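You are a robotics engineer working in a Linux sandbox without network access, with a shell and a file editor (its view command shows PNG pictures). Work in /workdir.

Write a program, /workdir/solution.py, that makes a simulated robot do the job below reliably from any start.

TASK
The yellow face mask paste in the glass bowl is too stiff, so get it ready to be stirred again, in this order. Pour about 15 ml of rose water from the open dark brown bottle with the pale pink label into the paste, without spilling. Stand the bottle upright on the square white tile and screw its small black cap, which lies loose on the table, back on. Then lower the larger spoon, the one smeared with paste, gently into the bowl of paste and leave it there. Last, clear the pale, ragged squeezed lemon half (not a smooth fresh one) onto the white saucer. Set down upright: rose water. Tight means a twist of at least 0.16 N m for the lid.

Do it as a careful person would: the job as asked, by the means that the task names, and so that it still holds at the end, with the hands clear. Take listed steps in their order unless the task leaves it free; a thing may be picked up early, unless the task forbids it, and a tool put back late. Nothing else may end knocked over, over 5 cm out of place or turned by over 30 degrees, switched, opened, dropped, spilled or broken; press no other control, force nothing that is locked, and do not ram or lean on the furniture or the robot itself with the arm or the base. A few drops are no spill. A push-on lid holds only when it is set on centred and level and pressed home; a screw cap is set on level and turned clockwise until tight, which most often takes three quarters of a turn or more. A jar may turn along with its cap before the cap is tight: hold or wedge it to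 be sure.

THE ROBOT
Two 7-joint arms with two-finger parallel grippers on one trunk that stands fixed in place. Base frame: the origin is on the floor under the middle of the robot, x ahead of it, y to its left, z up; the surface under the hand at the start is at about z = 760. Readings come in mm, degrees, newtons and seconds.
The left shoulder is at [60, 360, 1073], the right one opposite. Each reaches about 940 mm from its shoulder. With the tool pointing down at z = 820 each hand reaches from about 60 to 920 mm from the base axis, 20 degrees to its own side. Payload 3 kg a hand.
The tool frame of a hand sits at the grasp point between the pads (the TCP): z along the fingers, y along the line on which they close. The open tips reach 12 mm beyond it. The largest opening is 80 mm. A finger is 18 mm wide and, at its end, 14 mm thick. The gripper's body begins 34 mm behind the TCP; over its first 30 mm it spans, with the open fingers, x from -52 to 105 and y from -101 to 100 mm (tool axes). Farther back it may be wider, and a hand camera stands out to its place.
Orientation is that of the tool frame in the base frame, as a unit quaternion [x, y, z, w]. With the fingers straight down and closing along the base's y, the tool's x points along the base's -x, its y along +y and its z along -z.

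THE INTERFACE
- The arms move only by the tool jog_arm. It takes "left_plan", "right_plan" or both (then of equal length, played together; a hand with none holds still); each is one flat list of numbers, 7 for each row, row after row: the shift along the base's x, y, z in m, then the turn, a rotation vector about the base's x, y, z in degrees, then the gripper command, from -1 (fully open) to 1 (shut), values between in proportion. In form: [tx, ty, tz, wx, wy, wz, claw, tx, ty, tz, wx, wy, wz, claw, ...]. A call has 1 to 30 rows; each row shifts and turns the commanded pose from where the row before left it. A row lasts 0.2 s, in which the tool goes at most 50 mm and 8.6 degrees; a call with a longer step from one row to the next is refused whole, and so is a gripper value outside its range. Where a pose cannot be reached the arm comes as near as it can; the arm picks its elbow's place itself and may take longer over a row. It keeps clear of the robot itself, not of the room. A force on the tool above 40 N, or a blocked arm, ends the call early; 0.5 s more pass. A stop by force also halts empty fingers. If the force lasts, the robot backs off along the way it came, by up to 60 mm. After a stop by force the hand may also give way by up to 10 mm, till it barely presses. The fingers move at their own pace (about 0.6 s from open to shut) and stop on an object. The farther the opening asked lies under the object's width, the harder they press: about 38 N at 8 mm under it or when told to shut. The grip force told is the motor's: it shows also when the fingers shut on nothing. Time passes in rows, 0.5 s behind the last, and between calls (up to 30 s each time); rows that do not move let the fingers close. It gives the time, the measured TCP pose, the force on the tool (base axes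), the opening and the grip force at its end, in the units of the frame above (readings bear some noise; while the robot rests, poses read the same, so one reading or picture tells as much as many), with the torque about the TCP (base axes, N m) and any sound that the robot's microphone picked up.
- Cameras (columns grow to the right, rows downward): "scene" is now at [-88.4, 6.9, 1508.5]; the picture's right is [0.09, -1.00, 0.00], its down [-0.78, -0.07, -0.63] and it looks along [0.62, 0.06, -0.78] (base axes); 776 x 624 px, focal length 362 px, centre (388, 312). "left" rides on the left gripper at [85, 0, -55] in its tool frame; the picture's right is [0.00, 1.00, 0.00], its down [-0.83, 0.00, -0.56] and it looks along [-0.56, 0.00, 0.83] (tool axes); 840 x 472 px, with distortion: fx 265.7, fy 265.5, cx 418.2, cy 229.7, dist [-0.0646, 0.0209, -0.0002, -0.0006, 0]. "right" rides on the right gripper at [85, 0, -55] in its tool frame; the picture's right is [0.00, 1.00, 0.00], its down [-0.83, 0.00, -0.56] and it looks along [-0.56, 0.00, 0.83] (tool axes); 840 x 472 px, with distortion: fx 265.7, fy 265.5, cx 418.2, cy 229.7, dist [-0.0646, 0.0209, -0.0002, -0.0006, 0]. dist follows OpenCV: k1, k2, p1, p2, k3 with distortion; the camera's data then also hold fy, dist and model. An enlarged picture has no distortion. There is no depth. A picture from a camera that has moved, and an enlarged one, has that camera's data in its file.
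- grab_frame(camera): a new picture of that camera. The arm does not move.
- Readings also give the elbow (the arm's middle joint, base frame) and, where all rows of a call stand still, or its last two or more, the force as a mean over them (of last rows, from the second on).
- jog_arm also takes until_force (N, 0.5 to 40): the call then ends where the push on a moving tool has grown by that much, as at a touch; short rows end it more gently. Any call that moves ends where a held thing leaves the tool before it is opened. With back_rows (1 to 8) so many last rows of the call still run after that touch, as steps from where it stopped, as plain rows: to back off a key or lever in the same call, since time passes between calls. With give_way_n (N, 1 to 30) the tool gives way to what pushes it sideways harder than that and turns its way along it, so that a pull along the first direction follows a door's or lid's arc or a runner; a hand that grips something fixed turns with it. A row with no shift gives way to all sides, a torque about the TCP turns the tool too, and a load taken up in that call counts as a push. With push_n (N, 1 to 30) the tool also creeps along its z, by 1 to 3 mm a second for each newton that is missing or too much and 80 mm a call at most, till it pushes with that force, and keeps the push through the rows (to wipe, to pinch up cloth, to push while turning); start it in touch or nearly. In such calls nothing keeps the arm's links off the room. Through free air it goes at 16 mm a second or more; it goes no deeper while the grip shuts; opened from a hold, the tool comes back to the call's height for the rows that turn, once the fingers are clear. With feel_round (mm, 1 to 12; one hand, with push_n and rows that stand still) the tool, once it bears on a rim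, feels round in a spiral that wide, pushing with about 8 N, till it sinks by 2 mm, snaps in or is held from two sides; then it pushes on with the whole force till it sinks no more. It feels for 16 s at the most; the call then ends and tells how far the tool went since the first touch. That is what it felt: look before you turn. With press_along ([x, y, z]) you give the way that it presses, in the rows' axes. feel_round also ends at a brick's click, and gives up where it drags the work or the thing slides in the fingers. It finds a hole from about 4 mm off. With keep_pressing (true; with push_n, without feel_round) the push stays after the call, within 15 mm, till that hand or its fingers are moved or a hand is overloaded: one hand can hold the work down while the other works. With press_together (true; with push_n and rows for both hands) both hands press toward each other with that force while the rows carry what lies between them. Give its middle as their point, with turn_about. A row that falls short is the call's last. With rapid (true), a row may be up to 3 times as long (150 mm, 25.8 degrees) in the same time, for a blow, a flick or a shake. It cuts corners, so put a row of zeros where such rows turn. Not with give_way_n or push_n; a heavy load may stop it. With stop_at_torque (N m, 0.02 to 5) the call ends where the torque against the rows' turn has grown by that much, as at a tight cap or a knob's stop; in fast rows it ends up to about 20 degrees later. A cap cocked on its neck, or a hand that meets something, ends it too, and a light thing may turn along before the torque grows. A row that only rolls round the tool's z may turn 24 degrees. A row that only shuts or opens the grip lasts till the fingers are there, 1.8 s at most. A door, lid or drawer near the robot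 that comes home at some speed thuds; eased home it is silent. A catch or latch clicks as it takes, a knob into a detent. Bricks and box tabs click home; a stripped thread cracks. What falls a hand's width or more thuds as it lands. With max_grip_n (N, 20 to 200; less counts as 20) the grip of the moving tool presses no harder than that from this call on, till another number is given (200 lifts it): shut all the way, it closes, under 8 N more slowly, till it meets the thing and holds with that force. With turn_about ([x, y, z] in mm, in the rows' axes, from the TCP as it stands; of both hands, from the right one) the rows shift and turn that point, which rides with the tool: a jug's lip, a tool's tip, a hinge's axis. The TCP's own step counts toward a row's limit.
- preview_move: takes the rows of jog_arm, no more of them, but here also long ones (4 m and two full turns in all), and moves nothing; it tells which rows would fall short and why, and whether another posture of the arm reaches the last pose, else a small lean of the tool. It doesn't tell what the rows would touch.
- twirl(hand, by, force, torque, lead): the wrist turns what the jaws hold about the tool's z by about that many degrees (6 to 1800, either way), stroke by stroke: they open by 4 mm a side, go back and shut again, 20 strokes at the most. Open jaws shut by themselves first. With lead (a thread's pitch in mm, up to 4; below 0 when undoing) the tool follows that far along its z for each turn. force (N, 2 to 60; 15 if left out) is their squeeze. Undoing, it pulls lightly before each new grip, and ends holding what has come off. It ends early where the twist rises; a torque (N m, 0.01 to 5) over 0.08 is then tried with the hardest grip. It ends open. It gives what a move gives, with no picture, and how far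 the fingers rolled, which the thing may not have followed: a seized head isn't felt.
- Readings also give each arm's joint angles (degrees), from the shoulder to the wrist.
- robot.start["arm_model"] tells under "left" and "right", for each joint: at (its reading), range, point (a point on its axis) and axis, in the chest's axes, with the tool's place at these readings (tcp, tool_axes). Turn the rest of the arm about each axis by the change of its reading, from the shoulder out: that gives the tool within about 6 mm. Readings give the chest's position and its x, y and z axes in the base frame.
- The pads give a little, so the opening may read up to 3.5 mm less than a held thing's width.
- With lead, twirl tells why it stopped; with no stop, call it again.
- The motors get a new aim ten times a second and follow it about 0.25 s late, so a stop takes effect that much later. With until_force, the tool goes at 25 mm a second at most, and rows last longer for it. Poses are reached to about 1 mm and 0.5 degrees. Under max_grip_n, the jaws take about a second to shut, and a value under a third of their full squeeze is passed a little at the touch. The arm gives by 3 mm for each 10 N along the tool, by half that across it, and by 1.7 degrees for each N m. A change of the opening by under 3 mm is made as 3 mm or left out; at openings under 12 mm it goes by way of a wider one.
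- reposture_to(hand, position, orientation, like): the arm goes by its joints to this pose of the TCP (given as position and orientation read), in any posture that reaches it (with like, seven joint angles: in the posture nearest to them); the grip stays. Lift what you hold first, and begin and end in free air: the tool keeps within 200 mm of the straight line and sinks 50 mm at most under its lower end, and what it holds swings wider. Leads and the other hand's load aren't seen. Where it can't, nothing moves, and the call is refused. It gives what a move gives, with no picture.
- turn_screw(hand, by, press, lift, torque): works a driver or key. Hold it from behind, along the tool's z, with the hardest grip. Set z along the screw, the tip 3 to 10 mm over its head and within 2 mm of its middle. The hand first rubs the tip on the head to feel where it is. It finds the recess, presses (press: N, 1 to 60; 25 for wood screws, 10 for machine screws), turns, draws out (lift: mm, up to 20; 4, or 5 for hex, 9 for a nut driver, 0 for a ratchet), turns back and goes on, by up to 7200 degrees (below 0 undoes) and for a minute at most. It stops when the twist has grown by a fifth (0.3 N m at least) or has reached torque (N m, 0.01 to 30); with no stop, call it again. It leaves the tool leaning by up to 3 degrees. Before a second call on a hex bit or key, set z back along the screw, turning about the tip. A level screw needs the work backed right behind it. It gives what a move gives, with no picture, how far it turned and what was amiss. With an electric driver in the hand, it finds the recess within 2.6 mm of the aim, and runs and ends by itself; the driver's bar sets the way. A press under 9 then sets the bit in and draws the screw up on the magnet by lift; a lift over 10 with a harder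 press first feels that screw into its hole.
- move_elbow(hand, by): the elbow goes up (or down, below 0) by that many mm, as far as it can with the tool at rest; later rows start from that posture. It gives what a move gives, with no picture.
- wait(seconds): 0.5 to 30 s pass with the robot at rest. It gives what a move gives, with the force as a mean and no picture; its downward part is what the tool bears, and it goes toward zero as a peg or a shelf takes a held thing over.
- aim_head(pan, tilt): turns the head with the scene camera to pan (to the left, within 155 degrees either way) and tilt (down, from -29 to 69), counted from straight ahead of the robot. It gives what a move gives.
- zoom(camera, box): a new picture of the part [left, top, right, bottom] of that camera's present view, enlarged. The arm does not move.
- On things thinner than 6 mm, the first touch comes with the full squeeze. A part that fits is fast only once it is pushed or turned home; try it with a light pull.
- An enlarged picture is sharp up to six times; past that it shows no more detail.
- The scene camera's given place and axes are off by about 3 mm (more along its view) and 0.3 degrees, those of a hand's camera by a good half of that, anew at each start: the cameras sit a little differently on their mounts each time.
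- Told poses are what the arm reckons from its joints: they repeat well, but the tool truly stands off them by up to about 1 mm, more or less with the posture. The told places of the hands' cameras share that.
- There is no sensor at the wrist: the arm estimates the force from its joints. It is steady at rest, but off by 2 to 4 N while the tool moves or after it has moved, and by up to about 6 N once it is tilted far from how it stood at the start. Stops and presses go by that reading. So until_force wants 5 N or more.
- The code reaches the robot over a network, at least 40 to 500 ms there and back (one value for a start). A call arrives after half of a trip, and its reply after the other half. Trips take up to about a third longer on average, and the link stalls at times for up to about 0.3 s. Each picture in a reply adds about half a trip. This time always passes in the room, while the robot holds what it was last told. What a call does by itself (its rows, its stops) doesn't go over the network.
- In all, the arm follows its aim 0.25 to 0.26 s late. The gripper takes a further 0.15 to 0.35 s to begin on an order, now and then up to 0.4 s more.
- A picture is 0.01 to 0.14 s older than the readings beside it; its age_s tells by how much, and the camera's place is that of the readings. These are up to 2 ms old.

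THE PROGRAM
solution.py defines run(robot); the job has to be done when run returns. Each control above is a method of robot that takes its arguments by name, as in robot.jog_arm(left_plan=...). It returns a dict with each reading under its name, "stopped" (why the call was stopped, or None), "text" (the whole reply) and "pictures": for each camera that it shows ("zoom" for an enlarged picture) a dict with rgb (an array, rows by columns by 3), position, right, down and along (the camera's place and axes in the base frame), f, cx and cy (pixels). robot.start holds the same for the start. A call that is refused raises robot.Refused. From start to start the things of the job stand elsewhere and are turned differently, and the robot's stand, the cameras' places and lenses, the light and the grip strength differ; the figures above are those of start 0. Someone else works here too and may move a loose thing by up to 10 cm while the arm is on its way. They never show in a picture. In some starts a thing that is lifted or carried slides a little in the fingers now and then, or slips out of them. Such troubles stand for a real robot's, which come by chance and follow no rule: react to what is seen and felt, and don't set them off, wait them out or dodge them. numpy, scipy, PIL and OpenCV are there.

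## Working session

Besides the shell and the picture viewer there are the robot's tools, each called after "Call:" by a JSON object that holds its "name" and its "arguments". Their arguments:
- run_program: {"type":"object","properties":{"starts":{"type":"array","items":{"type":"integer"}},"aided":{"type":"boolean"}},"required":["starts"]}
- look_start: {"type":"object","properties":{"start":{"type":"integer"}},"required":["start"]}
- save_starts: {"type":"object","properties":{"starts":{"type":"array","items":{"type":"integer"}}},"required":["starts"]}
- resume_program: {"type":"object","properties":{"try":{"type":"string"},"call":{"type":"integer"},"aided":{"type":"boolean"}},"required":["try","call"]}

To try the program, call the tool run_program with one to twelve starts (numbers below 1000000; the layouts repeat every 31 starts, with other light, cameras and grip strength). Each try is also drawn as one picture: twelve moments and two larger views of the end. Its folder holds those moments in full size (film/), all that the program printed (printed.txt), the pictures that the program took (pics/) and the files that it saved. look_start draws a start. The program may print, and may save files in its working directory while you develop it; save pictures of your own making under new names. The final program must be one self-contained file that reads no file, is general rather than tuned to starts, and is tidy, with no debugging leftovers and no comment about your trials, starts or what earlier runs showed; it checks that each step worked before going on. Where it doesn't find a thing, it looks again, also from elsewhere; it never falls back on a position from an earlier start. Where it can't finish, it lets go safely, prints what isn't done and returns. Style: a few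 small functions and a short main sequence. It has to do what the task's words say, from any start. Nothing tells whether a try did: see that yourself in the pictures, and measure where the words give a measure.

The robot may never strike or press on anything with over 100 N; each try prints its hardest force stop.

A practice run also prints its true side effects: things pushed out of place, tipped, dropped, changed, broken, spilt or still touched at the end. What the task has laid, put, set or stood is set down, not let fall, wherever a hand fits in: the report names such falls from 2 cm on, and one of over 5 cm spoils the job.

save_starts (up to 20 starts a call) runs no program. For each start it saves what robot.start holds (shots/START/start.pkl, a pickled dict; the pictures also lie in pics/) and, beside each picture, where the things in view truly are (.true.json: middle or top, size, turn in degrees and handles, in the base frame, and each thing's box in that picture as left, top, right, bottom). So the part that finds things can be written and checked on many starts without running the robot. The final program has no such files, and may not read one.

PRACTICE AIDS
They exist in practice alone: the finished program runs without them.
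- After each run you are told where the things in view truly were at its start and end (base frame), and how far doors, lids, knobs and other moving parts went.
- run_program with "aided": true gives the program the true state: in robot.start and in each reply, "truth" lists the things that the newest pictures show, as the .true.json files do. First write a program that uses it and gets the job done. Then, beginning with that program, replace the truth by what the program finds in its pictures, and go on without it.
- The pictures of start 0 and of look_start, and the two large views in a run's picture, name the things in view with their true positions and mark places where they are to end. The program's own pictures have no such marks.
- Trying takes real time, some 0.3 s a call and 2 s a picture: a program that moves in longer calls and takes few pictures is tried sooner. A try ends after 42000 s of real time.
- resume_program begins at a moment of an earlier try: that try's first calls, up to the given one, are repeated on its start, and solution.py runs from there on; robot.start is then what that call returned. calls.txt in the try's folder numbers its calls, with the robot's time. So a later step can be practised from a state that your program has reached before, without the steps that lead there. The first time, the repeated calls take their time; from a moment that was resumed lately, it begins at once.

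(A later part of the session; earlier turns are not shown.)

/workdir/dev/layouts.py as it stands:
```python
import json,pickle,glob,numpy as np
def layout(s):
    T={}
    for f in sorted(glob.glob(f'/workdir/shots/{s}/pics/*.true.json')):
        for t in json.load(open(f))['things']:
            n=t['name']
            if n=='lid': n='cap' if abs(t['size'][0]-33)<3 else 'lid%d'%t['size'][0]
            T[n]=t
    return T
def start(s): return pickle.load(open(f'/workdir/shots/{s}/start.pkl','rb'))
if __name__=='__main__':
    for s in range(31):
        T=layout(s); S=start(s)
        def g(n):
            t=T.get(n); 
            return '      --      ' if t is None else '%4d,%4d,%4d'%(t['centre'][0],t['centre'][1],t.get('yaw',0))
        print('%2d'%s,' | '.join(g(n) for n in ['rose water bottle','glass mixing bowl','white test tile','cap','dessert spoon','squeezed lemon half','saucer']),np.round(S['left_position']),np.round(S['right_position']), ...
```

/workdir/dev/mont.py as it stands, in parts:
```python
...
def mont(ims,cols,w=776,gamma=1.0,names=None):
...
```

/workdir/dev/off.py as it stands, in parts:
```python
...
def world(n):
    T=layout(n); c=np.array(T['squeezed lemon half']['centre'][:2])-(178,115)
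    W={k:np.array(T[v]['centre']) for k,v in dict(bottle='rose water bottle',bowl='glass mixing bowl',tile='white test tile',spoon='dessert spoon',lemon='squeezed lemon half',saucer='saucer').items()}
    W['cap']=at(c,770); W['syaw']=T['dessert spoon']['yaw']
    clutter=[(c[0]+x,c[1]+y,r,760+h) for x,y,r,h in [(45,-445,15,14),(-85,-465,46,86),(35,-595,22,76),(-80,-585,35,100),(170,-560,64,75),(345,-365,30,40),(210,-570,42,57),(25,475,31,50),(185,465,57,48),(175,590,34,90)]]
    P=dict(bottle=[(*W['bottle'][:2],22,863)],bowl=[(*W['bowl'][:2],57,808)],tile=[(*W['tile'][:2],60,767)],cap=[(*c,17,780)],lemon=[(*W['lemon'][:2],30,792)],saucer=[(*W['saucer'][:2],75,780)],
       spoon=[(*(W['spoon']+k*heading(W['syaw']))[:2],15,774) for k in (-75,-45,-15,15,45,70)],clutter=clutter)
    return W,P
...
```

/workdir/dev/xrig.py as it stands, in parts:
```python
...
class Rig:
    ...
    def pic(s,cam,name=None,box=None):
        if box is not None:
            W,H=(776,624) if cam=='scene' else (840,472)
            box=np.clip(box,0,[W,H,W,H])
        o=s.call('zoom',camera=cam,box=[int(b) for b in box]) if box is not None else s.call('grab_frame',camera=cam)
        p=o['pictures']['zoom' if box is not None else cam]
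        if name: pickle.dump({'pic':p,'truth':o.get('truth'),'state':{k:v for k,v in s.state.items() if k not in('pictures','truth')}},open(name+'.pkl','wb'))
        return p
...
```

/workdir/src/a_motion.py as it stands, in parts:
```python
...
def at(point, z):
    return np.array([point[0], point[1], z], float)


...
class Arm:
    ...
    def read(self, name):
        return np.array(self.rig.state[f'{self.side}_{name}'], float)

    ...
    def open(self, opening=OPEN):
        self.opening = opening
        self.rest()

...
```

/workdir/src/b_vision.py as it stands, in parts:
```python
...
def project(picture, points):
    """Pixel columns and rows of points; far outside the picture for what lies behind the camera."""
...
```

```bash
cd /workdir && cat src/b_vision.py && cat dev/xrig.py && cat dev/off.py
```

```text
# ---------------------------------------------------------------- seeing

def project(picture, points):
    """Pixel columns and rows of points; far outside the picture for what lies behind the camera."""
    ray = np.asarray(points) - picture['position']
    depth = np.maximum(ray @ picture['along'], 1e-3)
    x, y = np.clip(ray @ picture['right'] / depth, -3, 3), np.clip(ray @ picture['down'] / depth, -3, 3)
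    if picture.get('dist') is not None:
        k1, k2, p1, p2, k3 = picture['dist']
        r = x * x + y * y
        gain = 1 + k1 * r + k2 * r ** 2 + k3 * r ** 3
        x, y = x * gain + 2 * p1 * x * y + p2 * (r + 2 * x * x), y * gain + p1 * (r + 2 * y * y) + 2 * p2 * x * y
    return np.stack([picture['cx'] + picture['f'] * x, picture['cy'] + picture.get('fy', picture['f']) * y], -1)


def colours(picture, points, grain):
    """The colours seen at a table of points, smoothed to their spacing; zero outside the picture."""
    pixel = np.linalg.norm(points.mean((0, 1)) - picture['position']) / picture['f']
    image = cv2.GaussianBlur(picture['rgb'].astype(np.float32), (0, 0), max(0.5, 0.4 * grain / pixel))
    return cv2.remap(image, project(picture, points).astype(np.float32), None, cv2.INTER_LINEAR)


class Map:
    """A picture laid onto level planes round a spot, so that things show in their true shape."""

    def __init__(self, picture, centre, reach, grain):
        steps = np.arange(-int(reach / grain), int(reach / grain) + 1) * grain
        self.picture, self.grain = picture, grain
        self.spots = centre[0] + 1j * centre[1] + steps[:, None] + 1j * steps

    def layer(self, z):
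        return colours(self.picture, np.dstack([self.spots.real, self.spots.imag, np.full(self.spots.shape, z)]), self.grain)

    def share(self, mask, outer, inner=0):
        """How much of a disc or ring round each spot the mask covers."""
        steps = np.arange(-int(outer / self.grain), int(outer / self.grain) + 1) * self.grain
        radius = np.hypot(steps[:, None], steps)
        ring = ((radius >= inner) & (radius <= outer)).astype(np.float32)
        return cv2.filter2D(mask.astype(np.float32), -1, ring / ring.sum())

    def edges(self, z):
        """Edge directions as doubled angles, near length 1 where an edge stands out of the grain."""
        shade = self.layer(z).mean(2)
        inside = ndimage.binary_erosion(shade > 0, iterations=4)
        along_x, along_y = np.gradient(ndimage.gaussian_filter(np.log(shade + 8), 0.8))
        slope = (along_x + 1j * along_y) * inside
        floor = 2 * np.median(np.abs(slope[inside])) + 1e-4 if inside.any() else 1
        return ndimage.gaussian_filter(slope ** 2 / (np.abs(slope) ** 2 + floor ** 2), 0.7)

    def match(self, edges, outline):
        """For each spot, how well a closed outline laid there runs along the edges."""
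        normals = (np.roll(outline, 1) - np.roll(outline, -1)) * 1j
        cells, half = outline / self.grain, int(np.abs(outline).max() / self.grain) + 1
        kernel = np.zeros((2 * half + 1,) * 2, complex)
        np.add.at(kernel, (np.rint(cells.real).astype(int) + half, np.rint(cells.imag).astype(int) + half), normals ** 2 / np.abs(normals))
        kernel /= np.abs(normals).sum()
        return sum(cv2.filter2D(part(edges).astype(np.float32), -1, part(kernel), borderType=cv2.BORDER_CONSTANT)
                   for part in (np.real, np.imag))


def yellow(rgb, least_blue=0.0):
    red, green, blue = np.moveaxis(rgb, -1, 0)
    return (red > 90) & (green > 0.78 * red) & (green < 1.12 * red) & (blue < 0.77 * green) & (blue > least_blue * red)


def white(rgb):
    return (rgb.min(-1) > 115) & (rgb.min(-1) > 0.8 * rgb.max(-1))


def darker(rgb, ratio):
    """Where it is darker than that share of the stone's usual shade."""
    shade = rgb.mean(-1)
    return (shade > 0) & (shade < ratio * np.median(shade[(shade > 0) & (shade < 110)]))


def ramp(value, low, high):
    return np.clip((value - low) / (high - low), 0, 1)


def bottle_cue(view):
    neck = np.mean([view.share(darker(view.layer(TABLE + z), 0.75), 9) for z in (72, 82, 92, 100)], 0)
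    return ramp(neck, 0.3, 0.8) * ramp(view.share(view.layer(TABLE + 35).min(-1) > 80, 24), 0, 0.08)


def cap_cue(view):
    top = view.layer(TABLE + 20)
    return ramp(view.share(darker(top, 1.15) & ~darker(top, 0.4), 14), 0.6, 0.95)


def bowl_cue(view):
    return ramp(view.share(yellow(view.layer(TABLE + 15), 0.35), 30), 0.05, 0.25)


def tile_cue(view):
    return ramp(view.share(white(view.layer(TABLE + 7)), 46), 0.2, 0.6)


def saucer_cue(view):
    return ramp(view.share(white(view.layer(TABLE + 15)), 68), 0.2, 0.6)


def spoon_cue(view):
    paste = yellow(view.layer(TABLE + 7), 0.35)
    return ramp(view.share(paste, 16), 0.1, 0.3) * ramp(view.share(paste, 40, 30), 0.3, 0.1)


def lemon_cue(view):
    layer = view.layer(TABLE + 16)
    peel = yellow(layer, 0.32)
    return ramp(view.share(peel, 20), 0.6, 0.9) * ramp(view.share(yellow(layer), 27), 0, 1) * ramp(view.share(peel, 44, 36), 0.4, 0.1)


def polygon(*corners):
    return np.concatenate([np.linspace(a, b, int(abs(b - a)) + 1, endpoint=False) for a, b in zip(corners, corners[1:] + corners[:1])])


CIRCLE = np.exp(2j * np.pi * np.arange(360) / 360)
SPOON_HEAD = 27 * CIRCLE.real + 17j * CIRCLE.imag * (1 - 0.12 * CIRCLE.real)
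Kind = namedtuple('Kind', 'radius height level outline symmetry cue grain')
THINGS = {
    'bottle': Kind(22, 103, 103, 13 * CIRCLE, 0, bottle_cue, 1.5),
    'cap': Kind(17, 20, 20, 16.2 * CIRCLE, 0, cap_cue, 1.2),
    'bowl': Kind(57, 48, 47, 55.5 * CIRCLE, 0, bowl_cue, 2),
    'tile': Kind(62, 7, 6, polygon(50 + 50j, -50 + 50j, -50 - 50j, 50 - 50j), 90, tile_cue, 3),
    'saucer': Kind(75, 20, 18, 74 * CIRCLE, 0, saucer_cue, 3),
    'spoon': Kind(18, 14, 9, polygon(*SPOON_HEAD[190::10], *SPOON_HEAD[:171:10], -60 + 3j, -148 + 6.5j, -148 - 6.5j, -60 - 3j), 360, spoon_cue, 3),
    'lemon': Kind(30, 32, 16, None, 0, lemon_cue, 2),
}
Sight = namedtuple('Sight', 'place yaw score')


def search(picture, kind, centre, reach, grain, yaws, taken):
    """The best place and turn for a kind of thing within reach of centre, outside the taken posts."""
    view = Map(picture, centre, reach + (50 if kind.outline is None else np.abs(kind.outline).max() + 25), grain)
    cue = kind.cue(view) * (np.abs(view.spots - complex(*centre[:2])) <= reach)
    for x, y, radius, _ in taken:
        cue *= np.abs(view.spots - complex(x, y)) > radius
    edges, best = view.edges(TABLE + kind.level), Sight(centre, 0, -1)
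    for yaw in yaws:
        score = cue if kind.outline is None else cue * view.match(edges, kind.outline * np.exp(1j * np.radians(yaw)))
        if score.max() > best.score:
            peak = view.spots.flat[score.argmax()]
            weight = np.maximum(score - 0.85 * score.max() + 1e-9, 0) * (np.abs(view.spots - peak) < 4 * grain)
            spot = (view.spots * weight).sum() / weight.sum()
            best = Sight(np.array([spot.real, spot.imag, TABLE]), yaw, float(score.max()))
    return best


def detect(picture, name, centre, reach, taken=()):
    """Searches coarsely, then finely round the best find."""
    kind = THINGS[name]
    rough = search(picture, kind, centre, reach, kind.grain, np.arange(0, kind.symmetry + 1, 4), taken)
    yaws = rough.yaw + np.arange(-3, 4) if kind.symmetry else [0]
    return search(picture, kind, rough.place, 4 * kind.grain, kind.grain / 2, yaws, taken)


def fit_rings(picture, centre, radii, reach):
    """The middle in space of level, concentric rings near centre; their apparent size tells their height."""
    view = Map(picture, centre, reach + 1.3 * radii[-1], 0.15)
    edges, near, finds = view.edges(centre[2]), np.abs(view.spots - complex(*centre[:2])) < reach, []
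    for scale in np.arange(0.8, 1.25, 0.01):
        score = near * np.mean([view.match(edges, scale * radius * CIRCLE) for radius in radii], 0)
        weight = np.maximum(score - 0.9 * score.max(), 0) + 1e-12
        finds.append((score.max(), scale, (view.spots * weight).sum() / weight.sum()))
    score, scale, spot = np.array(finds).T
    weight = np.maximum(score.real - 0.85 * score.real.max(), 0) + 1e-12
    spot, scale = np.average(spot, weights=weight), np.average(scale.real, weights=weight)
    seen = np.array([spot.real, spot.imag, centre[2]])
    return picture['position'] + (seen - picture['position']) / scale, score.real.max()


def liquid_depth(picture, mouth):
    """How far under the mouth the grey water meets the dark far wall, or None."""
    depths = np.arange(30, 85, 0.1)
    rays = np.array([heading(bearing(mouth - picture['position']) + a) for a in np.linspace(-20, 20, 21)])
    wall = colours(picture, mouth + BORE * rays[:, None] - depths[:, None] * UP, 0.1).mean(2)
    shade = np.median(wall, 0)
    water = np.median(shade[-40:])
    dry = np.flatnonzero(np.abs(shade - water) > 0.25 * water)
    if not len(dry) or water < 30:
        return None
    edge = slice(max(dry[-1] - 12, 0), dry[-1] + 12)
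    slope = np.gradient(shade)[edge] ** 4
    return float(np.average(depths[edge], weights=slope))
import pickle
class Rig:
    def __init__(self, robot):
        self.robot, self.state = robot, dict(robot.start)
        self.left, self.right = Arm(self,'left'), Arm(self,'right')
        for a in (self.left,self.right):
            a.opening = 0.0 if a.read('gripper_force')>3 else min(a.width,80)
    def call(self, name, **kw):
        o=getattr(self.robot,name)(**kw); self.state.update(o); 
        if o.get('stopped'): print('   stopped:',o['stopped'])
        return o
    def pic(s,cam,name=None,box=None):
        if box is not None:
            W,H=(776,624) if cam=='scene' else (840,472)
            box=np.clip(box,0,[W,H,W,H])
        o=s.call('zoom',camera=cam,box=[int(b) for b in box]) if box is not None else s.call('grab_frame',camera=cam)
        p=o['pictures']['zoom' if box is not None else cam]
        if name: pickle.dump({'pic':p,'truth':o.get('truth'),'state':{k:v for k,v in s.state.items() if k not in('pictures','truth')}},open(name+'.pkl','wb'))
        return p
    def truth(s,name):
        t=s.state['truth']
        if isinstance(t,dict): t=t.get('things',t)
        for x in t:
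            if x['name']==name and (name!='lid' or abs(x['size'][0]-33)<3): return x
def project(pic,P):
    d=np.asarray(P,float)-pic['position']
    z=d@pic['along']; x=d@pic['right']/z; y=d@pic['down']/z
    if pic.get('dist') is not None:
        k1,k2,p1,p2,k3=pic['dist']; r2=x*x+y*y; g=1+k1*r2+k2*r2**2+k3*r2**3
        x,y=x*g+2*p1*x*y+p2*(r2+2*x*x), y*g+p1*(r2+2*y*y)+2*p2*x*y
    return np.stack([pic['cx']+pic['f']*x,pic['cy']+pic.get('fy',pic['f'])*y],-1)
def box_round(pic,P,r):
    u,v=project(pic,P); k=r*pic['f']/((np.asarray(P)-pic['position'])@pic['along'])
    return [u-k,v-k,u+k,v+k]
def extra(o): return [l[:260] for l in o['text'].split('\n') if not l.startswith(('left_','right_','chest','head','t:','truth')) and 'allow' not in l and 'so far' not in l]
np.set_printoptions(precision=2,suppress=True,linewidth=200)
import sys,time; sys.path.insert(0,'/workdir/dev')
from layouts import *
exec(open('/workdir/src/a_motion.py').read())
np.set_printoptions(precision=1,suppress=True,linewidth=170)
class FakeRobot: pass
class FakeRig:
    def __init__(s,n):
        s.robot=FakeRobot(); s.robot.start=start(n); s.state=dict(s.robot.start)
        s.left=Arm(s,'left'); s.right=Arm(s,'right')
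        for a in (s.left,s.right): s.do(a,[a.home])
    def do(s,a,route):
        r,q=a.foresee([route],[],80); s.state[a.side+'_joint angles']=np.degrees(q[0])
        s.state[a.side+'_position']=route[-1][0]; s.state[a.side+'_orientation']=Rotation.from_matrix(route[-1][1]).as_quat()
def world(n):
    T=layout(n); c=np.array(T['squeezed lemon half']['centre'][:2])-(178,115)
    W={k:np.array(T[v]['centre']) for k,v in dict(bottle='rose water bottle',bowl='glass mixing bowl',tile='white test tile',spoon='dessert spoon',lemon='squeezed lemon half',saucer='saucer').items()}
    W['cap']=at(c,770); W['syaw']=T['dessert spoon']['yaw']
    clutter=[(c[0]+x,c[1]+y,r,760+h) for x,y,r,h in [(45,-445,15,14),(-85,-465,46,86),(35,-595,22,76),(-80,-585,35,100),(170,-560,64,75),(345,-365,30,40),(210,-570,42,57),(25,475,31,50),(185,465,57,48),(175,590,34,90)]]
    P=dict(bottle=[(*W['bottle'][:2],22,863)],bowl=[(*W['bowl'][:2],57,808)],tile=[(*W['tile'][:2],60,767)],cap=[(*c,17,780)],lemon=[(*W['lemon'][:2],30,792)],saucer=[(*W['saucer'][:2],75,780)],
       spoon=[(*(W['spoon']+k*heading(W['syaw']))[:2],15,774) for k in (-75,-45,-15,15,45,70)],clutter=clutter)
    return W,P
def posts(P,*skip): return [p for k,v in P.items() if k not in skip for p in v]
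```

```bash
cd /workdir && cat dev/x1.py dev/x2.py dev/x4.py dev/x5.py dev/v1.py dev/layouts.py dev/mont.py
```

```text
def run(robot):
    g=Rig(robot); L,R=g.left,g.right
    T=np.array([512,-106,767.]); C=np.array([390,-90,770.])
    def rep(tag):
        l,b=g.truth('lid'),g.truth('rose water bottle'); o=g.state
        print(tag,'t',o['t'],'L',o['left_position'],o['left_wrist_force'],o['left_torque'],o['left_width'],'R',o['right_wrist_force'],o['right_torque'],
          'cap',l and (l['centre'],l['yaw'],l['tilt']),'bot',b and (b['centre'],b['yaw'],b['tilt']),'rel',l and b and (l['yaw']-b['yaw'])%360,extra(o))
    R.move(shifted(R.pose,90*UP),speed=20)
    L.move(shifted(L.pose,100*UP),L.home)
    G=(at(C,777),aim(-100,40))
    L.open(60)
    L.move(shifted(backed(G,80),100*UP),backed(G,60)); p=g.pic('left','cap_pre'); g.pic('left','cap_prez',box_round(p,C,45))
    L.move(G,speed=12); L.shut(25); p=g.pic('left','cap_held'); rep('gripped')
    L.move(shifted(G,60*UP),speed=15); g.pic('left','cap_heldz',box_round(p,C,35)); rep('lifted')
    L.move(shifted(L.pose,100*UP),(at(T+[0,150,0],950),aim(-100,40)))
    H=(at(T,817),aim(80,22))
    R.move(shifted(H,90*UP),shifted(H,15*UP),speed=25); R.move(shifted(H,-4*UP),speed=3,until_force=5)
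    p=g.pic('scene'); rep('stood'); print(R.pose[0])
    S=(at(T+[2,1,0],870+17+5),aim(-100,40))
    L.move(shifted(S,-70*heading(-100))); L.move(S,speed=10); 
    q=g.pic('right','hover'); g.pic('scene','hover_s',box_round(p,T+[0,0,120],130)); rep('hover')
    L.move(shifted(S,-8*UP),speed=2,until_force=5); rep('touch')
    L.rest(3,push_n=8,feel_round=4,press_along=[0,0,-1]); rep('felt')
    L.rest(3,push_n=1,press_along=[0,0,-1]); g.pic('right','seton'); g.pic('scene','seton_s',box_round(p,T+[0,0,120],130)); rep('eased')
    L.open(46); rep('open')
def run(robot):
    g=Rig(robot); L,R=g.left,g.right
    def rep(tag):
        l,b=g.truth('lid'),g.truth('rose water bottle'); o=g.state
        print(tag,'t',o['t'],'L',o['left_position'],o['left_wrist_force'],o['left_torque'][2],o['left_width'],'R',o['right_wrist_force'],o['right_torque'][2],
          'cap',l and (l['centre'],l['yaw'],l['tilt']),'bot',b and (b['centre'],b['yaw'],b['tilt']),'rel',l and b and (l['yaw']-b['yaw'])%360,[e for e in extra(o) if 'cx' not in e])
    A=at(L.pose[0],871)
    L.opening=44
    R.shut(40)
    for k in range(9):
        L.move((A-0.55*k*UP*(k<6)-3.3*UP*(k>=6),aim(-100+22,28)))
        L.shut(30); rep(f'grip{k}')
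        L.play([(-0.05*UP,-4.4*UP)]*10+[(0*UP,0*UP)]*3); rep('   turned')
        L.open(44); rep('   open')
    p=g.pic('scene'); g.pic('scene','end_s',box_round(p,A,130)); g.pic('right','end_r'); g.pic('left','end_l')
def run(robot):
    g=Rig(robot); L,R=g.left,g.right
    def rep(tag,a,n):
        t=g.truth(n); o=g.state; b=g.truth('glass mixing bowl')
        print(tag,'t',o['t'],a.pose[0],a.read('wrist_force'),a.width,t and [t.get(k) for k in ('centre','yaw','tilt','top_z')],b and (b['centre'],b['tilt'],round(apart(b['centre'],t['centre']),1)))
    g.pic('left')
    for back,z in ((45,807),(49,808),(53,808),(57,810)):
        t=g.truth('dessert spoon'); c=np.array(t['centre']); Bw=np.array(g.truth('glass mixing bowl')['centre'])
        P=turned(L.pose,tip(-30,26)@spin(UP,-30-t['yaw'])@tip(t['yaw'],-t['tilt']),c); P=shifted(P,at(Bw,z)-back*heading(-30)-c)
        L.move(shifted(P,15*UP),speed=15); L.move(P,speed=4); rep(f'back {back}',L,'dessert spoon')
        L.open(24); g.call('wait',seconds=2); rep('   open',L,'dessert spoon')
        if back<57: L.shut(25); L.move(shifted(L.pose,20*UP),speed=8); rep('   again',L,'dessert spoon')
    L.move(shifted(L.pose,100*UP),speed=15); g.call('wait',seconds=10); rep('left',L,'dessert spoon')
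    M=np.array([568,25,777.]); S=np.array([776,176,770.])
    G=(M,aim(150,100)); L.opening=80
    L.move(*L.transit(L.pose,backed(G,120))); q=g.pic('left','lemon_top'); g.pic('left','lemon_topz',box_round(q,M,50))
    L.move(shifted(G,40*UP)); L.move(G,speed=8,until_force=6); L.shut(20); rep('grip',L,'squeezed lemon half'); g.pic('left','lemon_held')
    L.move(shifted(G,70*UP),speed=15); rep('up',L,'squeezed lemon half')
    P=(at(S,777),aim(170,100))
    L.move(shifted(P,70*UP),speed=25); g.pic('left','lemon_over'); L.move(shifted(P,20*UP),speed=15); L.move(shifted(P,-2*UP),speed=3,until_force=5); rep('down',L,'squeezed lemon half')
    L.open(); rep('open',L,'squeezed lemon half'); L.move(shifted(P,100*UP),speed=15); g.pic('left','lemon_left'); rep('left',L,'squeezed lemon half')
    L.move(*L.transit(L.pose,L.home)); p=g.pic('scene'); g.pic('scene','end',box_round(p,(700,0,770),300))
def run(robot):
    g=Rig(robot); L,R=g.left,g.right
    for a in (L,R): a.move(*a.transit(a.pose,a.home))
    g.call('aim_head',pan=0,tilt=48)
    p=g.pic('scene','full')
    def box(x0,x1,y0,y1):
        uv=project(p,np.array([(x,y,z) for x in(x0,x1) for y in(y0,y1) for z in(760,870)],float)); return [*uv.min(0),*uv.max(0)]
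    g.pic('scene','all',box(260,1040,-450,450))
    k=0
    for x0,x1 in ((270,620),(580,1050)):
        for y0,y1 in ((-450,-110),(-190,150),(80,450)):
            g.pic('scene',f'z{k}',box(x0,x1,y0,y1)); k+=1
    g.pic('left','lhome'); g.pic('right','rhome')
    R.move((np.array([470,-100,1060.]),aim(180,70))); g.pic('right','rmid')
exec(open('/workdir/dev/off.py').read()); exec(open('/workdir/src/b_vision.py').read())
import pickle,warnings
def load(s,n): return pickle.load(open(f'/workdir/runs/020_start{s}/{n}.pkl','rb'))['pic']
names=sys.argv[2:] or list(THINGS)
for name in names:
    t=time.time(); out=[]
    for s in range(31,43):
        W,P=world(s-31); true=W[name]+(61*heading(W['syaw']) if name=='spoon' else 0)
        pic=load(s,sys.argv[1]); taken=[(*W['bowl'][:2],70,0)] if name=='lemon' else []
        r=detect(pic,name,np.array([640,0,760.]),520,taken)
        r2=detect(pic,name,np.array([640,0,760.]),520,taken+[(*true[:2],35,0)])
        e=apart(r.place,true)
        out.append('%3.0f %.2f/%.2f'%(e,r.score,r2.score)+('%+3.0f'%((r.yaw-W['syaw']+180)%360-180) if name=='spoon' else ''))
    print('%-6s'%name,'|'.join(out),'%.1fs'%((time.time()-t)/24))
import json,pickle,glob,numpy as np
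def layout(s):
    T={}
    for f in sorted(glob.glob(f'/workdir/shots/{s}/pics/*.true.json')):
        for t in json.load(open(f))['things']:
            n=t['name']
            if n=='lid': n='cap' if abs(t['size'][0]-33)<3 else 'lid%d'%t['size'][0]
            T[n]=t
    return T
def start(s): return pickle.load(open(f'/workdir/shots/{s}/start.pkl','rb'))
if __name__=='__main__':
    for s in range(31):
        T=layout(s); S=start(s)
        def g(n):
            t=T.get(n); 
            return '      --      ' if t is None else '%4d,%4d,%4d'%(t['centre'][0],t['centre'][1],t.get('yaw',0))
        print('%2d'%s,' | '.join(g(n) for n in ['rose water bottle','glass mixing bowl','white test tile','cap','dessert spoon','squeezed lemon half','saucer']),np.round(S['left_position']),np.round(S['right_position']),S['head pan, tilt'])
import sys,pickle,cv2,numpy as np
def load(f):
    if f.endswith('.pkl'):
        d=pickle.load(open(f,'rb')); return d['pic']['rgb'][:,:,::-1].copy()
    return cv2.imread(f)
def mont(ims,cols,w=776,gamma=1.0,names=None):
    out=[]
    for i,im in enumerate(ims):
        im=cv2.resize(im,(w,int(round(im.shape[0]*w/im.shape[1]))),interpolation=cv2.INTER_AREA if im.shape[1]>w else cv2.INTER_CUBIC)
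        if im.ndim==2: im=cv2.cvtColor(im,cv2.COLOR_GRAY2BGR)
        if gamma!=1: im=(255*(im/255.)**gamma).astype(np.uint8)
        if names: cv2.putText(im,names[i],(4,14),0,0.45,(0,255,255),1)
        out.append(im)
    rows=[]
    for i in range(0,len(out),cols):
        r=out[i:i+cols]; h=max(x.shape[0] for x in r)
        r=[np.pad(x,((0,h-x.shape[0]),(0,0),(0,0))) for x in r]
        r+= [np.zeros((h,w,3),np.uint8)]*(cols-len(r))
        rows.append(np.hstack(r))
    return np.vstack(rows)
if __name__=='__main__':
    out,cols,w,g=sys.argv[1],int(sys.argv[2]),int(sys.argv[3]),float(sys.argv[4])
    fs=sys.argv[5:]
    cv2.imwrite(out,mont([load(f) for f in fs],cols,w,g,[f.split('/')[-1] for f in fs]))
```

View /workdir/start0/pics/000_scene.png

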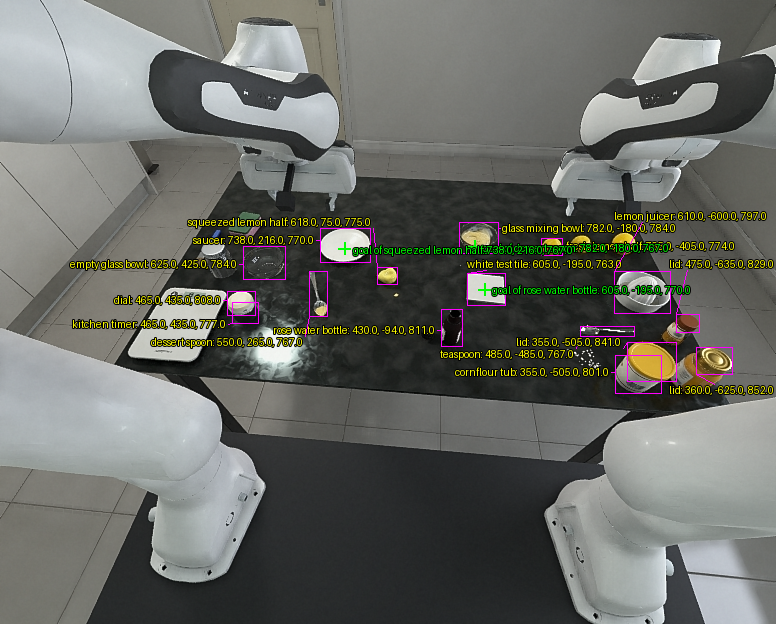

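```bash
cd /workdir && python dev/layouts.py && cat > dev/v3.py <<'EOF'
exec(open('/workdir/dev/off.py').read()); exec(open('/workdir/src/b_vision.py').read())
import pickle
from mont import mont
def load(s,n): return pickle.load(open(f'/workdir/runs/020_start{s}/{n}.pkl','rb'))['pic']
ims=[]
for pn in ('all','rmid'):
  for s in range(31,43):
    W,P=world(s-31); pic=load(s,pn)
    c=at(W['bottle'],812); u,v=project(pic,c); k=85*pic['f']/((c-pic['position'])@pic['along'])
    M=np.array([[100/k,0,100-u*100/k],[0,100/k,100-v*100/k]])
    ims.append(cv2.warpAffine(pic['rgb'][:,:,::-1].copy(),M,(200,200),flags=cv2.INTER_CUBIC))
cv2.imwrite('m1.png',mont(ims,6,220,0.6))
print(load(31,'all')['rgb'].shape)
EOF
python dev/v3.py
```

```text
 0  430, -94,  88 |  782,-180, 173 |  605,-195,  -4 |       --       |  550, 265,-158 |  618,  75,   0 |  738, 216, -84 [ 502.  224. 1086.] [ 550. -347. 1068.] [5.2, 51.2]
 1  594,-227, 132 |  820, -79,  73 |  508, -89, 178 |  390, -90,  90 |  591, 180, 167 |  568,  25,   0 |  826, 137,  96 [ 555.  140. 1059.] [ 536. -311. 1127.] [0.3, 42.0]
 2  569,-248,  38 |  816, -71,   4 |  512,-106,  52 |  390, -90,  90 |  371, 127, -82 |  568,  25,   0 |  776, 176,-129 [ 571.  109. 1064.] [ 468. -298. 1131.] [4.6, 56.2]
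 3  373, -97, -30 |  771, -71,-132 |  519,-190,  81 |  390,  10,  90 |  396, 273, -35 |  568, 125,   0 |  765, 193,-170 [ 598.  272. 1048.] [ 618. -262. 1119.] [4.0, 44.2]
 4  730,-258, -19 |  792, -62, -26 |  569,-188, -46 |  540,  10,  90 |  511, 309,-128 |  718, 125,   0 |  949, 341, 124 [ 570.  247. 1081.] [ 632. -245. 1126.] [11.7, 48.6]
 5  651,-141, -13 |  822, -11,  32 |  342,-227, 172 |       --       |  511, 320, 159 |  568, 125,   0 |  823, 281, -54 [ 615.  239. 1113.] [ 582. -306. 1065.] [-2.0, 53.5]
 6  541,-176, -89 |  678,-199,-128 |  382,-220, 179 |  390, -90,  90 |  335, 196,  97 |  568,  25,   0 |  768, 143, -43 [ 573.  192. 1072.] [ 562. -296. 1053.] [1.4, 55.7]
 7  657,-112,-153 |  861, -74, 164 |  616,-224, 169 |  540, -40,  90 |  534, 107, 149 |  718,  75,   0 |  878, 250, 118 [ 578.  189. 1043.] [ 471. -222. 1113.] [2.4, 41.8]
 8  589, -31,-142 |  830, -14,-128 |  467,-246, 138 |  390,  10,  90 |  373, 185,-172 |  568, 125,   0 |  753, 207,  67 [ 516.  198. 1079.] [ 583. -231. 1101.] [9.2, 44.5]
 9  557, -31, -62 |  852,-106,-126 |  475,-225,  71 |  440, -40,  90 |  433, 155,-142 |  618,  75,   0 |  668, 268, -10 [ 601.  269. 1142.] [ 585. -199. 1144.] [6.7, 46.0]
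10  789,-266,  94 |  658,-287, -80 |  495,-322,  -6 |  540,-140,  90 |  507,  -2, 145 |  718, -25,   0 |  736, 158,-156 [ 599.   98. 1095.] [ 522. -399. 1125.] [-15.7, 39.6]
11  374,-246,-125 |  758,-163,-123 |  343,-118,   6 |  390,  10,  90 |  474, 294,-171 |  568, 125,   0 |  771, 237,  98 [ 505.  124. 1129.] [ 566. -370. 1113.] [12.8, 47.9]
12  718,-142, -77 |  822, -74,-171 |  636, -45,-170 |  490,  10,  90 |  423, 257, 121 |  668, 125,   0 |  890, 276, 116 [ 654.  206. 1134.] [ 593. -271. 1081.] [-4.9, 51.1]
13  655,-112,-118 |  583, 106,  90 |  533,-128, -38 |  540,  10,  90 |  545, 301, -54 |  718, 125,   0 |  877,  80, -98 [ 511.  265. 1135.] [ 520. -185. 1056.] [4.2, 48.5]
14  479,-176, 162 |  625, -88,  17 |  369,-153, -90 |  390,  10,  90 |  412, 160, 179 |  568, 125,   0 |  756, 130, 151 [ 583.  141. 1074.] [ 471. -205. 1106.] [-10.9, 46.4]
15  431,-128, 102 |  812, -84,  22 |  658,-213, -76 |  440, -40,  90 |  489, 281,-143 |  618,  75,   0 |  710, 251,  69 [ 482.  182. 1076.] [ 593. -354. 1092.] [-8.0, 52.8]
16  474,-230, -75 |  827,   1,  44 |  716,-187,-134 |  490,  10,  90 |  588, -83, -73 |  668, 125,   0 |  825, 231,  62 [ 591.  228. 1060.] [ 533. -314. 1090.] [6.4, 37.4]
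17  661,-123,  40 |  790, -23,  23 |  478,-196,   5 |  390,  10,  90 |  318, 214,  52 |  568, 125,   0 |  751, 243, -33 [ 489.  255. 1061.] [ 502. -178. 1092.] [-4.4, 55.5]
18  691, -83, -84 |  676,-238,  68 |  419,-311, 157 |  390, -90,  90 |  354, 216, -55 |  568,  25,   0 |  814, 116,-167 [ 613.  219. 1123.] [ 536. -355. 1054.] [-10.7, 58.7]
19  494, 107, 125 |  719,-156,-104 |  392,-237,  79 |  440,  10,  90 |  383, 166, 103 |  618, 125,   0 |  879, 320,  69 [ 577.  336. 1119.] [ 531. -227. 1052.] [9.9, 41.4]
20  591, 100, 167 |  771,-102,  31 |  640,-284, -33 |  540, -40,  90 |  498, 272, 140 |  718,  75,   0 |  889, 210, -26 [ 584.  236. 1052.] [ 490. -215. 1145.] [-5.3, 51.7]
21  362,-141, -78 |  706,  25, 142 |  609,-188,  58 |  390,  10,  90 |  346, 185, -90 |  568, 125,   0 |  802, 225, -64 [ 596.  208. 1075.] [ 633. -205. 1075.] [-4.0, 48.1]
22  514,  -2,-112 |  685, -81,  70 |  514,-295, -33 |  440, -40,  90 |  368, 117,-147 |  618,  75,   0 |  629, 229, 109 [ 623.  258. 1048.] [ 499. -250. 1057.] [8.4, 47.9]
23  782,-244, 168 |  890,-108, 101 |  577,-199, -39 |  540, -40,  90 |  527, 173,   8 |  718,  75,   0 |  911, 164,   6 [ 562.  144. 1134.] [ 578. -269. 1112.] [-7.8, 40.2]
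24  537,-309,  27 |  843,-219,  34 |  587,-178,  38 |  440, -90,  90 |  413,  21, 151 |  618,  25,   0 |  582, 193,-178 [ 652.   47. 1045.] [ 464. -318. 1130.] [5.9, 40.8]
25  318,-113,  64 |  743,-140,  57 |  475,-124,   1 |  390, -90,  90 |  369,  83, 149 |  568,  25,   0 |  713, 118,-167 [ 596.  154. 1111.] [ 488. -275. 1069.] [-0.7, 47.7]
26  638,-123, -58 |  852,  36, -81 |  540,-251, 130 |  490,  10,  90 |  470, 289, -75 |  668, 125,   0 |  923, 356, -59 [ 541.  210. 1043.] [ 528. -216. 1039.] [8.8, 35.7]
27  397,-166,  74 |  688,-211, -52 |  499,-159, -96 |  390, -90,  90 |  376, 101, -90 |  568,  25,   0 |  639, 184,-116 [ 638.  193. 1102.] [ 530. -349. 1091.] [8.3, 58.7]
28  731,-128,  -5 |  826,-197, -92 |  479,-354,  69 |  490,-140,  90 |  439, 103, 123 |  668, -25,   0 |  885,   9, 178 [ 688.  125. 1135.] [ 604. -318. 1080.] [-3.0, 49.0]
29  605,-199, -38 |  750,-108,-157 |  526,-103, -87 |  540,  10,  90 |  463, 175, -49 |  718, 126,   0 |  874, 258, 172 [ 533.  153. 1085.] [ 573. -266. 1084.] [4.4, 48.2]
30  537,-218, 163 |  706,-135,-159 |  396,-185,-117 |  440, -40,  90 |  412, 135,  84 |  618,  75,   0 |  728, 234, -53 [ 512.  112. 1140.] [ 506. -350. 1123.] [7.2, 55.9]
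(624, 776, 3)
```

View /workdir/m1.png

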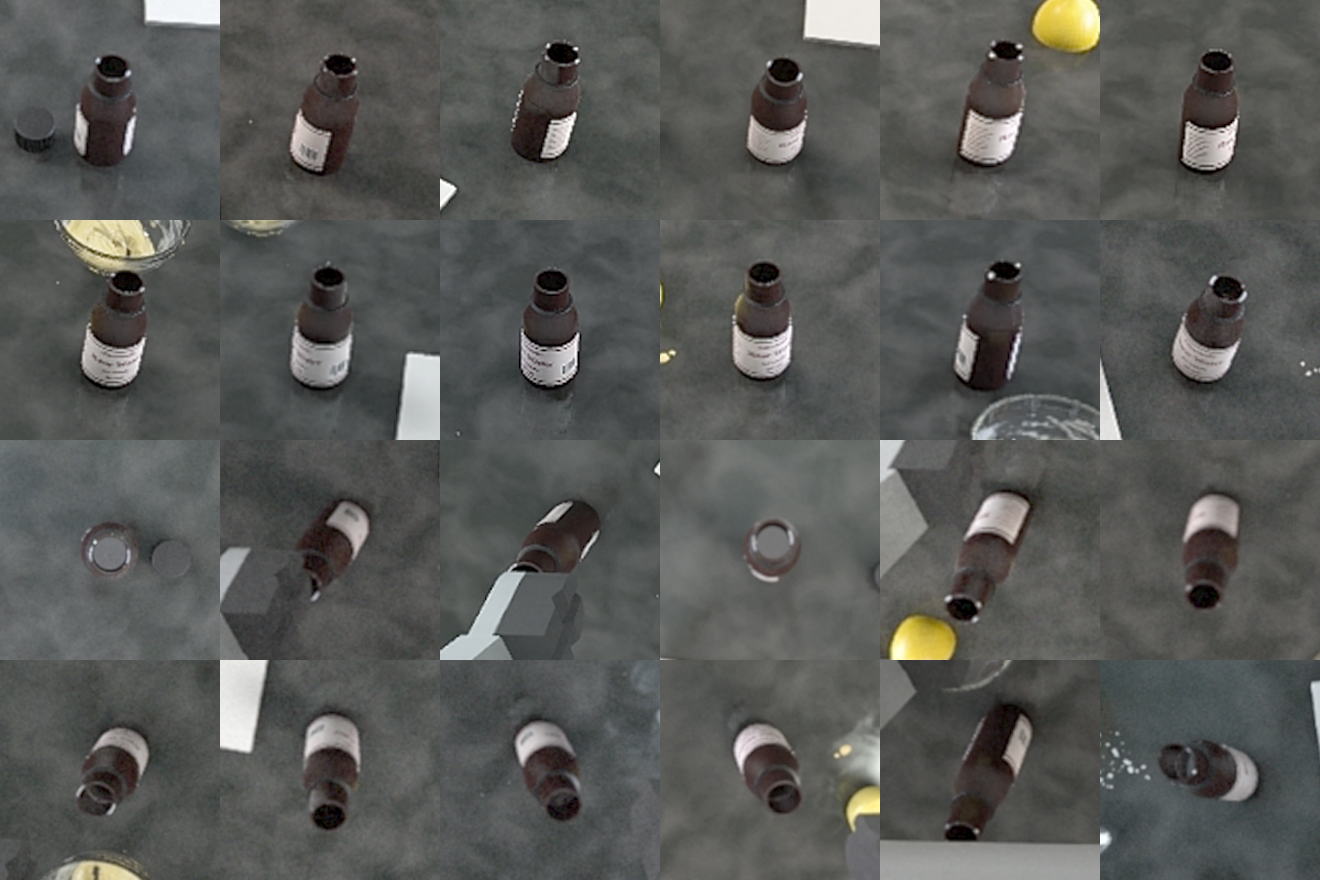

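```bash
cd /workdir && cat dev/p1.py; echo ------; cat dev/p2.py; echo ------; cat dev/p3.py; echo -----; cat dev/x3.py; ls runs/020_start31 runs/020_start31/pics; cat runs/020_start31/calls.txt | cut -c1-150
```

```text
exec(open('/workdir/dev/off.py').read())
def sph(pose,op):
    parts=np.vstack([fingers(op),HAND]); return pose[0]+parts[:,:3]@pose[1].T,parts[:,3]
for phi in (18,22):
  H=sph((np.array([0,0,817.]),aim(90,phi)),42)
  for f in (30,40,45,50,60):
    out=[]
    for sw in (0,20,30,40,50):
        g=[]
        for z in (869,880,895):
            C=sph((np.array([0,0,z]),aim(-90+sw,f)),50)
            g.append((np.linalg.norm(H[0][:,None]-C[0],axis=2)-H[1][:,None]-C[1]).min())
        out.append(np.array(g))
    print(phi,f,*out)
t=time.time()
for n in range(31):
    rig=FakeRig(n); W,P=world(n); a=rig.right
    yaws=range(-40,181,15)
    routes=[]
    for yaw in yaws:
        G=(at(W['bottle'],810),aim(yaw,22)); pre=backed(G,80)
        routes.append([shifted(pre,140*UP),pre,G,shifted(G,90*UP)])
    r,q=a.foresee(routes,posts(P,'bottle'),80)
    if n==0: print('  ',' '.join('%4d'%y for y in yaws))
    print('%2d'%n,' '.join('%4.1f'%x if x>0 else '   .' for x in r))
print(time.time()-t)
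------
exec(open('/workdir/dev/off.py').read())
yaws=list(range(-40,181,15))
print('  ',' '.join('%9d'%y for y in yaws))
for n in range(31):
    rig=FakeRig(n); W,P=world(n); a=rig.right
    routes=[];r2=[]
    for yaw in yaws:
        G=(at(W['tile'],819),aim(yaw,22))
        routes.append([shifted(G,100*UP),G,backed(G,70),shifted(backed(G,70),100*UP)])
        C=lambda s,z:(at(W['tile'],z),aim(yaw+180+s,40))
        r2.append([shifted(backed(C(0,890),80),60*UP),C(0,890),C(15,872),C(30,872),C(0,872),C(-15,872),C(-30,872),backed(C(0,872),70)])
    r,q=a.foresee(routes,posts(P,'bottle','cap'),70)
    l,q=rig.left.foresee(r2,posts(P,'bottle','cap'),70)
    f=lambda x:'%3.1f'%x if x>0 else ' . '
    print('%2d'%n,' '.join('  %s/%s'%(f(x),f(y)) for x,y in zip(r,l)),' best %.2f'%np.minimum(r,l).max())
------
exec(open('/workdir/dev/off.py').read())
yaws=np.arange(-180,180,7.5)
def line(r): return ''.join('#' if x>0.6 else '+' if x>0.15 else '.' for x in r)
print('               ',''.join('%-6d'%y for y in yaws[::6]))
for n in (5,19,11,18,28,1,0,7,16,20):
    rig=FakeRig(n); W,P=world(n); print(n,W['tile'])
    for a,off in ((rig.right,0),(rig.left,180)):
        for z,f in ((819,22),(872,25),(872,40),(872,55)):
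            routes=[]
            for yaw in yaws:
                G=(at(W['tile'],z),aim(yaw+off,f)); routes.append(a.transit(a.pose,shifted(G,100*UP))+[G])
            r,q=a.foresee(routes,posts(P,'bottle','cap'),70)
            print('   %5s %3d %2d'%(a.side,z,f),line(r))
-----
def run(robot):
    g=Rig(robot); L,R=g.left,g.right
    def rep(tag,a,n):
        t=g.truth(n); o=g.state
        print(tag,'t',o['t'],a.pose[0],a.read('wrist_force'),a.width,t and [t.get(k) for k in ('centre','yaw','tilt','foot_top_z')],[e[:100] for e in extra(o) if 'cx' not in e and e!='taken'])
    print(L.read('joint angles'),R.read('joint angles'))
    p=g.pic('scene'); L.move(L.home)
    S=np.array([371,127,767.]); yaw=-82; Bw=np.array([816,-71,808.])
    posts=[(513,-101,22,874),(568,25,30,792),(776,176,75,780),(415,385,31,810)]
    tipp=S+88*heading(yaw); opts=[]
    for lean in (0,20,35):
      for flip in (0,180):
        G=(at(S-35*heading(yaw),775),aim(yaw,90-lean)@spin(UP,flip))
        for a in range(-180,180,30):
            P=turned(G,tip(a,22)@spin(UP,a-yaw),tipp); P=shifted(P,at(Bw,775)+28*heading(a)-tipp)
            opts.append((lean/200,L.transit(L.pose,shifted(G,120*UP))+[G,shifted(G,130*UP)]+L.transit(shifted(G,130*UP),shifted(P,100*UP))+[P],(lean,flip,a)))
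    (c,route,tag),r=L.choose(opts,posts,30); print(tag,r)
    G,up=route[3:5]; over,P=route[-2:]
    L.opening=45
    L.move(*route[:3]); q=g.pic('left','spoon_top');  g.pic('left','spoon_topz',box_round(q,S,100))
    L.move(shifted(G,15*UP)); L.move(G,speed=5,until_force=6); L.shut(30); rep('grip',L,'dessert spoon')
    L.move(up,speed=20)
    L.move(*route[5:8],speed=30); g.pic('left','spoon_over'); rep('over',L,'dessert spoon'); print(L.read('joint angles'))
    assert np.linalg.norm(L.pose[0]-over[0])<5
    L.move(shifted(P,16*UP),speed=15)
    for k in range(8):
        ok=L.move(shifted(L.pose,-4*UP),speed=2,until_force=5); rep('down',L,'dessert spoon'); print('      bowl',g.truth('glass mixing bowl')['centre'],g.truth('glass mixing bowl')['tilt'])
        if not ok: break
    g.pic('left','spoon_down'); g.pic('scene','spoon_down_s',box_round(p,Bw,110))
    L.open(30); g.pic('left','spoon_free'); rep('open',L,'dessert spoon')
    L.move(shifted(L.pose,80*UP),speed=15); robot.wait(seconds=3); g.pic('left','spoon_left'); rep('left',L,'dessert spoon')
    L.move(*L.transit(L.pose,L.home)); g.pic('scene','spoon_end_s',box_round(p,Bw,110)); rep('end',L,'dessert spoon')
runs/020_start31:
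all.pkl
calls.txt
film
film.png
full.pkl
lhome.pkl
pics
printed.txt
rhome.pkl
rmid.pkl
solution.py
z0.pkl
z1.pkl
z2.pkl
z3.pkl
z4.pkl
z5.pkl

runs/020_start31/pics:
000_left.json
000_left.png
000_right.json
000_right.png
000_scene.json
000_scene.png
005_scene.json
005_scene.png
006_zoom.json
006_zoom.png
007_zoom.json
007_zoom.png
008_zoom.json
008_zoom.png
009_zoom.json
009_zoom.png
010_zoom.json
010_zoom.png
011_zoom.json
011_zoom.png
012_zoom.json
012_zoom.png
013_left.json
013_left.png
014_right.json
014_right.png
016_right.json
016_right.png
1 2.4 s jog_arm
2 4.9 s jog_arm
3 6.1 s aim_head
4 6.3 s grab_frame
5 6.5 s zoom
6 6.8 s zoom
7 7.0 s zoom
8 7.2 s zoom
9 7.5 s zoom
10 7.7 s zoom
11 7.9 s zoom
12 8.1 s grab_frame
13 8.4 s grab_frame
14 10.9 s jog_arm
15 11.0 s grab_frame
```

```bash
cd /workdir && python - <<'EOF'
import pickle,json
d=pickle.load(open('runs/020_start31/all.pkl','rb'))
t=d['truth']
print(type(t))
t=t['things'] if isinstance(t,dict) else t
for x in t:
    if x['name'] in('rose water bottle','glass mixing bowl','dessert spoon','white test tile'): print(x)
print({k:v for k,v in d['pic'].items() if k!='rgb'})
print(d['state']['text'][:1500])
d=pickle.load(open('runs/020_start31/rhome.pkl','rb'))
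print({k:v for k,v in d['pic'].items() if k!='rgb'})
EOF
```

```text
<class 'list'>
{'name': 'rose water bottle', 'centre': [430.0, -94.0, 811.0], 'size': [43.0, 43.0, 103.0], 'yaw': 88.0, 'tilt': 0, 'foot_top_z': [760.0, 863.0]}
{'name': 'glass mixing bowl', 'centre': [782.0, -180.0, 784.0], 'size': [114.0, 112.0, 48.0], 'yaw': 173.0, 'tilt': 0, 'foot_top_z': [760.0, 808.0]}
{'name': 'white test tile', 'centre': [605.0, -195.0, 763.0], 'size': [100.0, 100.0, 7.0], 'yaw': -4.0, 'tilt': 0, 'foot_top_z': [760.0, 767.0]}
{'name': 'dessert spoon', 'centre': [550.0, 265.0, 767.0], 'size': [176.0, 35.0, 14.0], 'yaw': -158.0, 'tilt': 0, 'foot_top_z': [760.0, 774.0], 'handles': [[573.0, 274.0, 768.0]]}
{'position': array([-8.5200e+01,  1.0000e-01,  1.5127e+03]), 'right': array([ 8.e-04, -1.e+00,  0.e+00]), 'down': array([-7.438e-01, -6.000e-04, -6.684e-01]), 'along': array([ 6.684e-01,  5.000e-04, -7.438e-01]), 'f': 611.4, 'cx': 388.0, 'cy': 319.6, 'age_s': 0.073}
1.89 times; it has an f, cx and cy of its own
{'position': array([ 322.3, -475.1, 1175.6]), 'right': array([-0.4206,  0.9072,  0.004 ]), 'down': array([0.7526, 0.3464, 0.56  ]), 'along': array([ 0.5067,  0.2386, -0.8284]), 'f': 265.7, 'cx': 418.2, 'cy': 229.7, 'fy': 265.5, 'dist': array([-0.0646,  0.0209, -0.0002, -0.0006,  0.    ]), 'model': 'radial', 'age_s': 0.095}
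```

```bash
cd /workdir && python - <<'EOF'
import numpy as np
def depth(th,zb=4,z1=66,z2=83,rn=11.5,R=19.25):
    z=np.arange(zb,103,0.1)+.05; r=np.interp(z,[z1,z2],[R,rn])
    x=np.clip((rn-(103-z)/np.tan(np.radians(th)))/r,-1,1)
    V=(r*r*(np.arccos(x)-x*np.sqrt(1-x*x))).sum()*.1
    return 103-zb-V/(np.pi*R*R)
for th in range(56,96,2): print(th,*['%.1f'%depth(th,*a) for a in ((4,),(4,72,83),(4,60,80),(8,))])
EOF
```

```text
56 26.4 25.1 28.6 26.4
58 27.6 26.2 29.6 27.6
60 28.9 27.6 30.8 28.9
62 30.4 29.2 32.2 30.4
64 32.1 31.0 33.9 32.1
66 34.2 33.1 35.9 34.2
68 36.7 35.7 38.3 36.7
70 39.7 38.7 41.2 39.7
72 43.5 42.5 44.9 43.5
74 48.0 47.1 49.4 47.9
76 53.1 52.3 54.4 52.7
78 58.5 57.7 59.7 57.7
80 63.9 63.2 65.1 62.7
82 69.4 68.6 70.4 67.7
84 74.7 74.0 75.7 72.5
86 79.8 79.2 80.7 77.2
88 84.7 84.1 85.5 81.7
90 89.2 88.6 89.9 85.7
92 93.1 92.6 93.7 89.3
94 96.2 95.8 96.7 92.3
```

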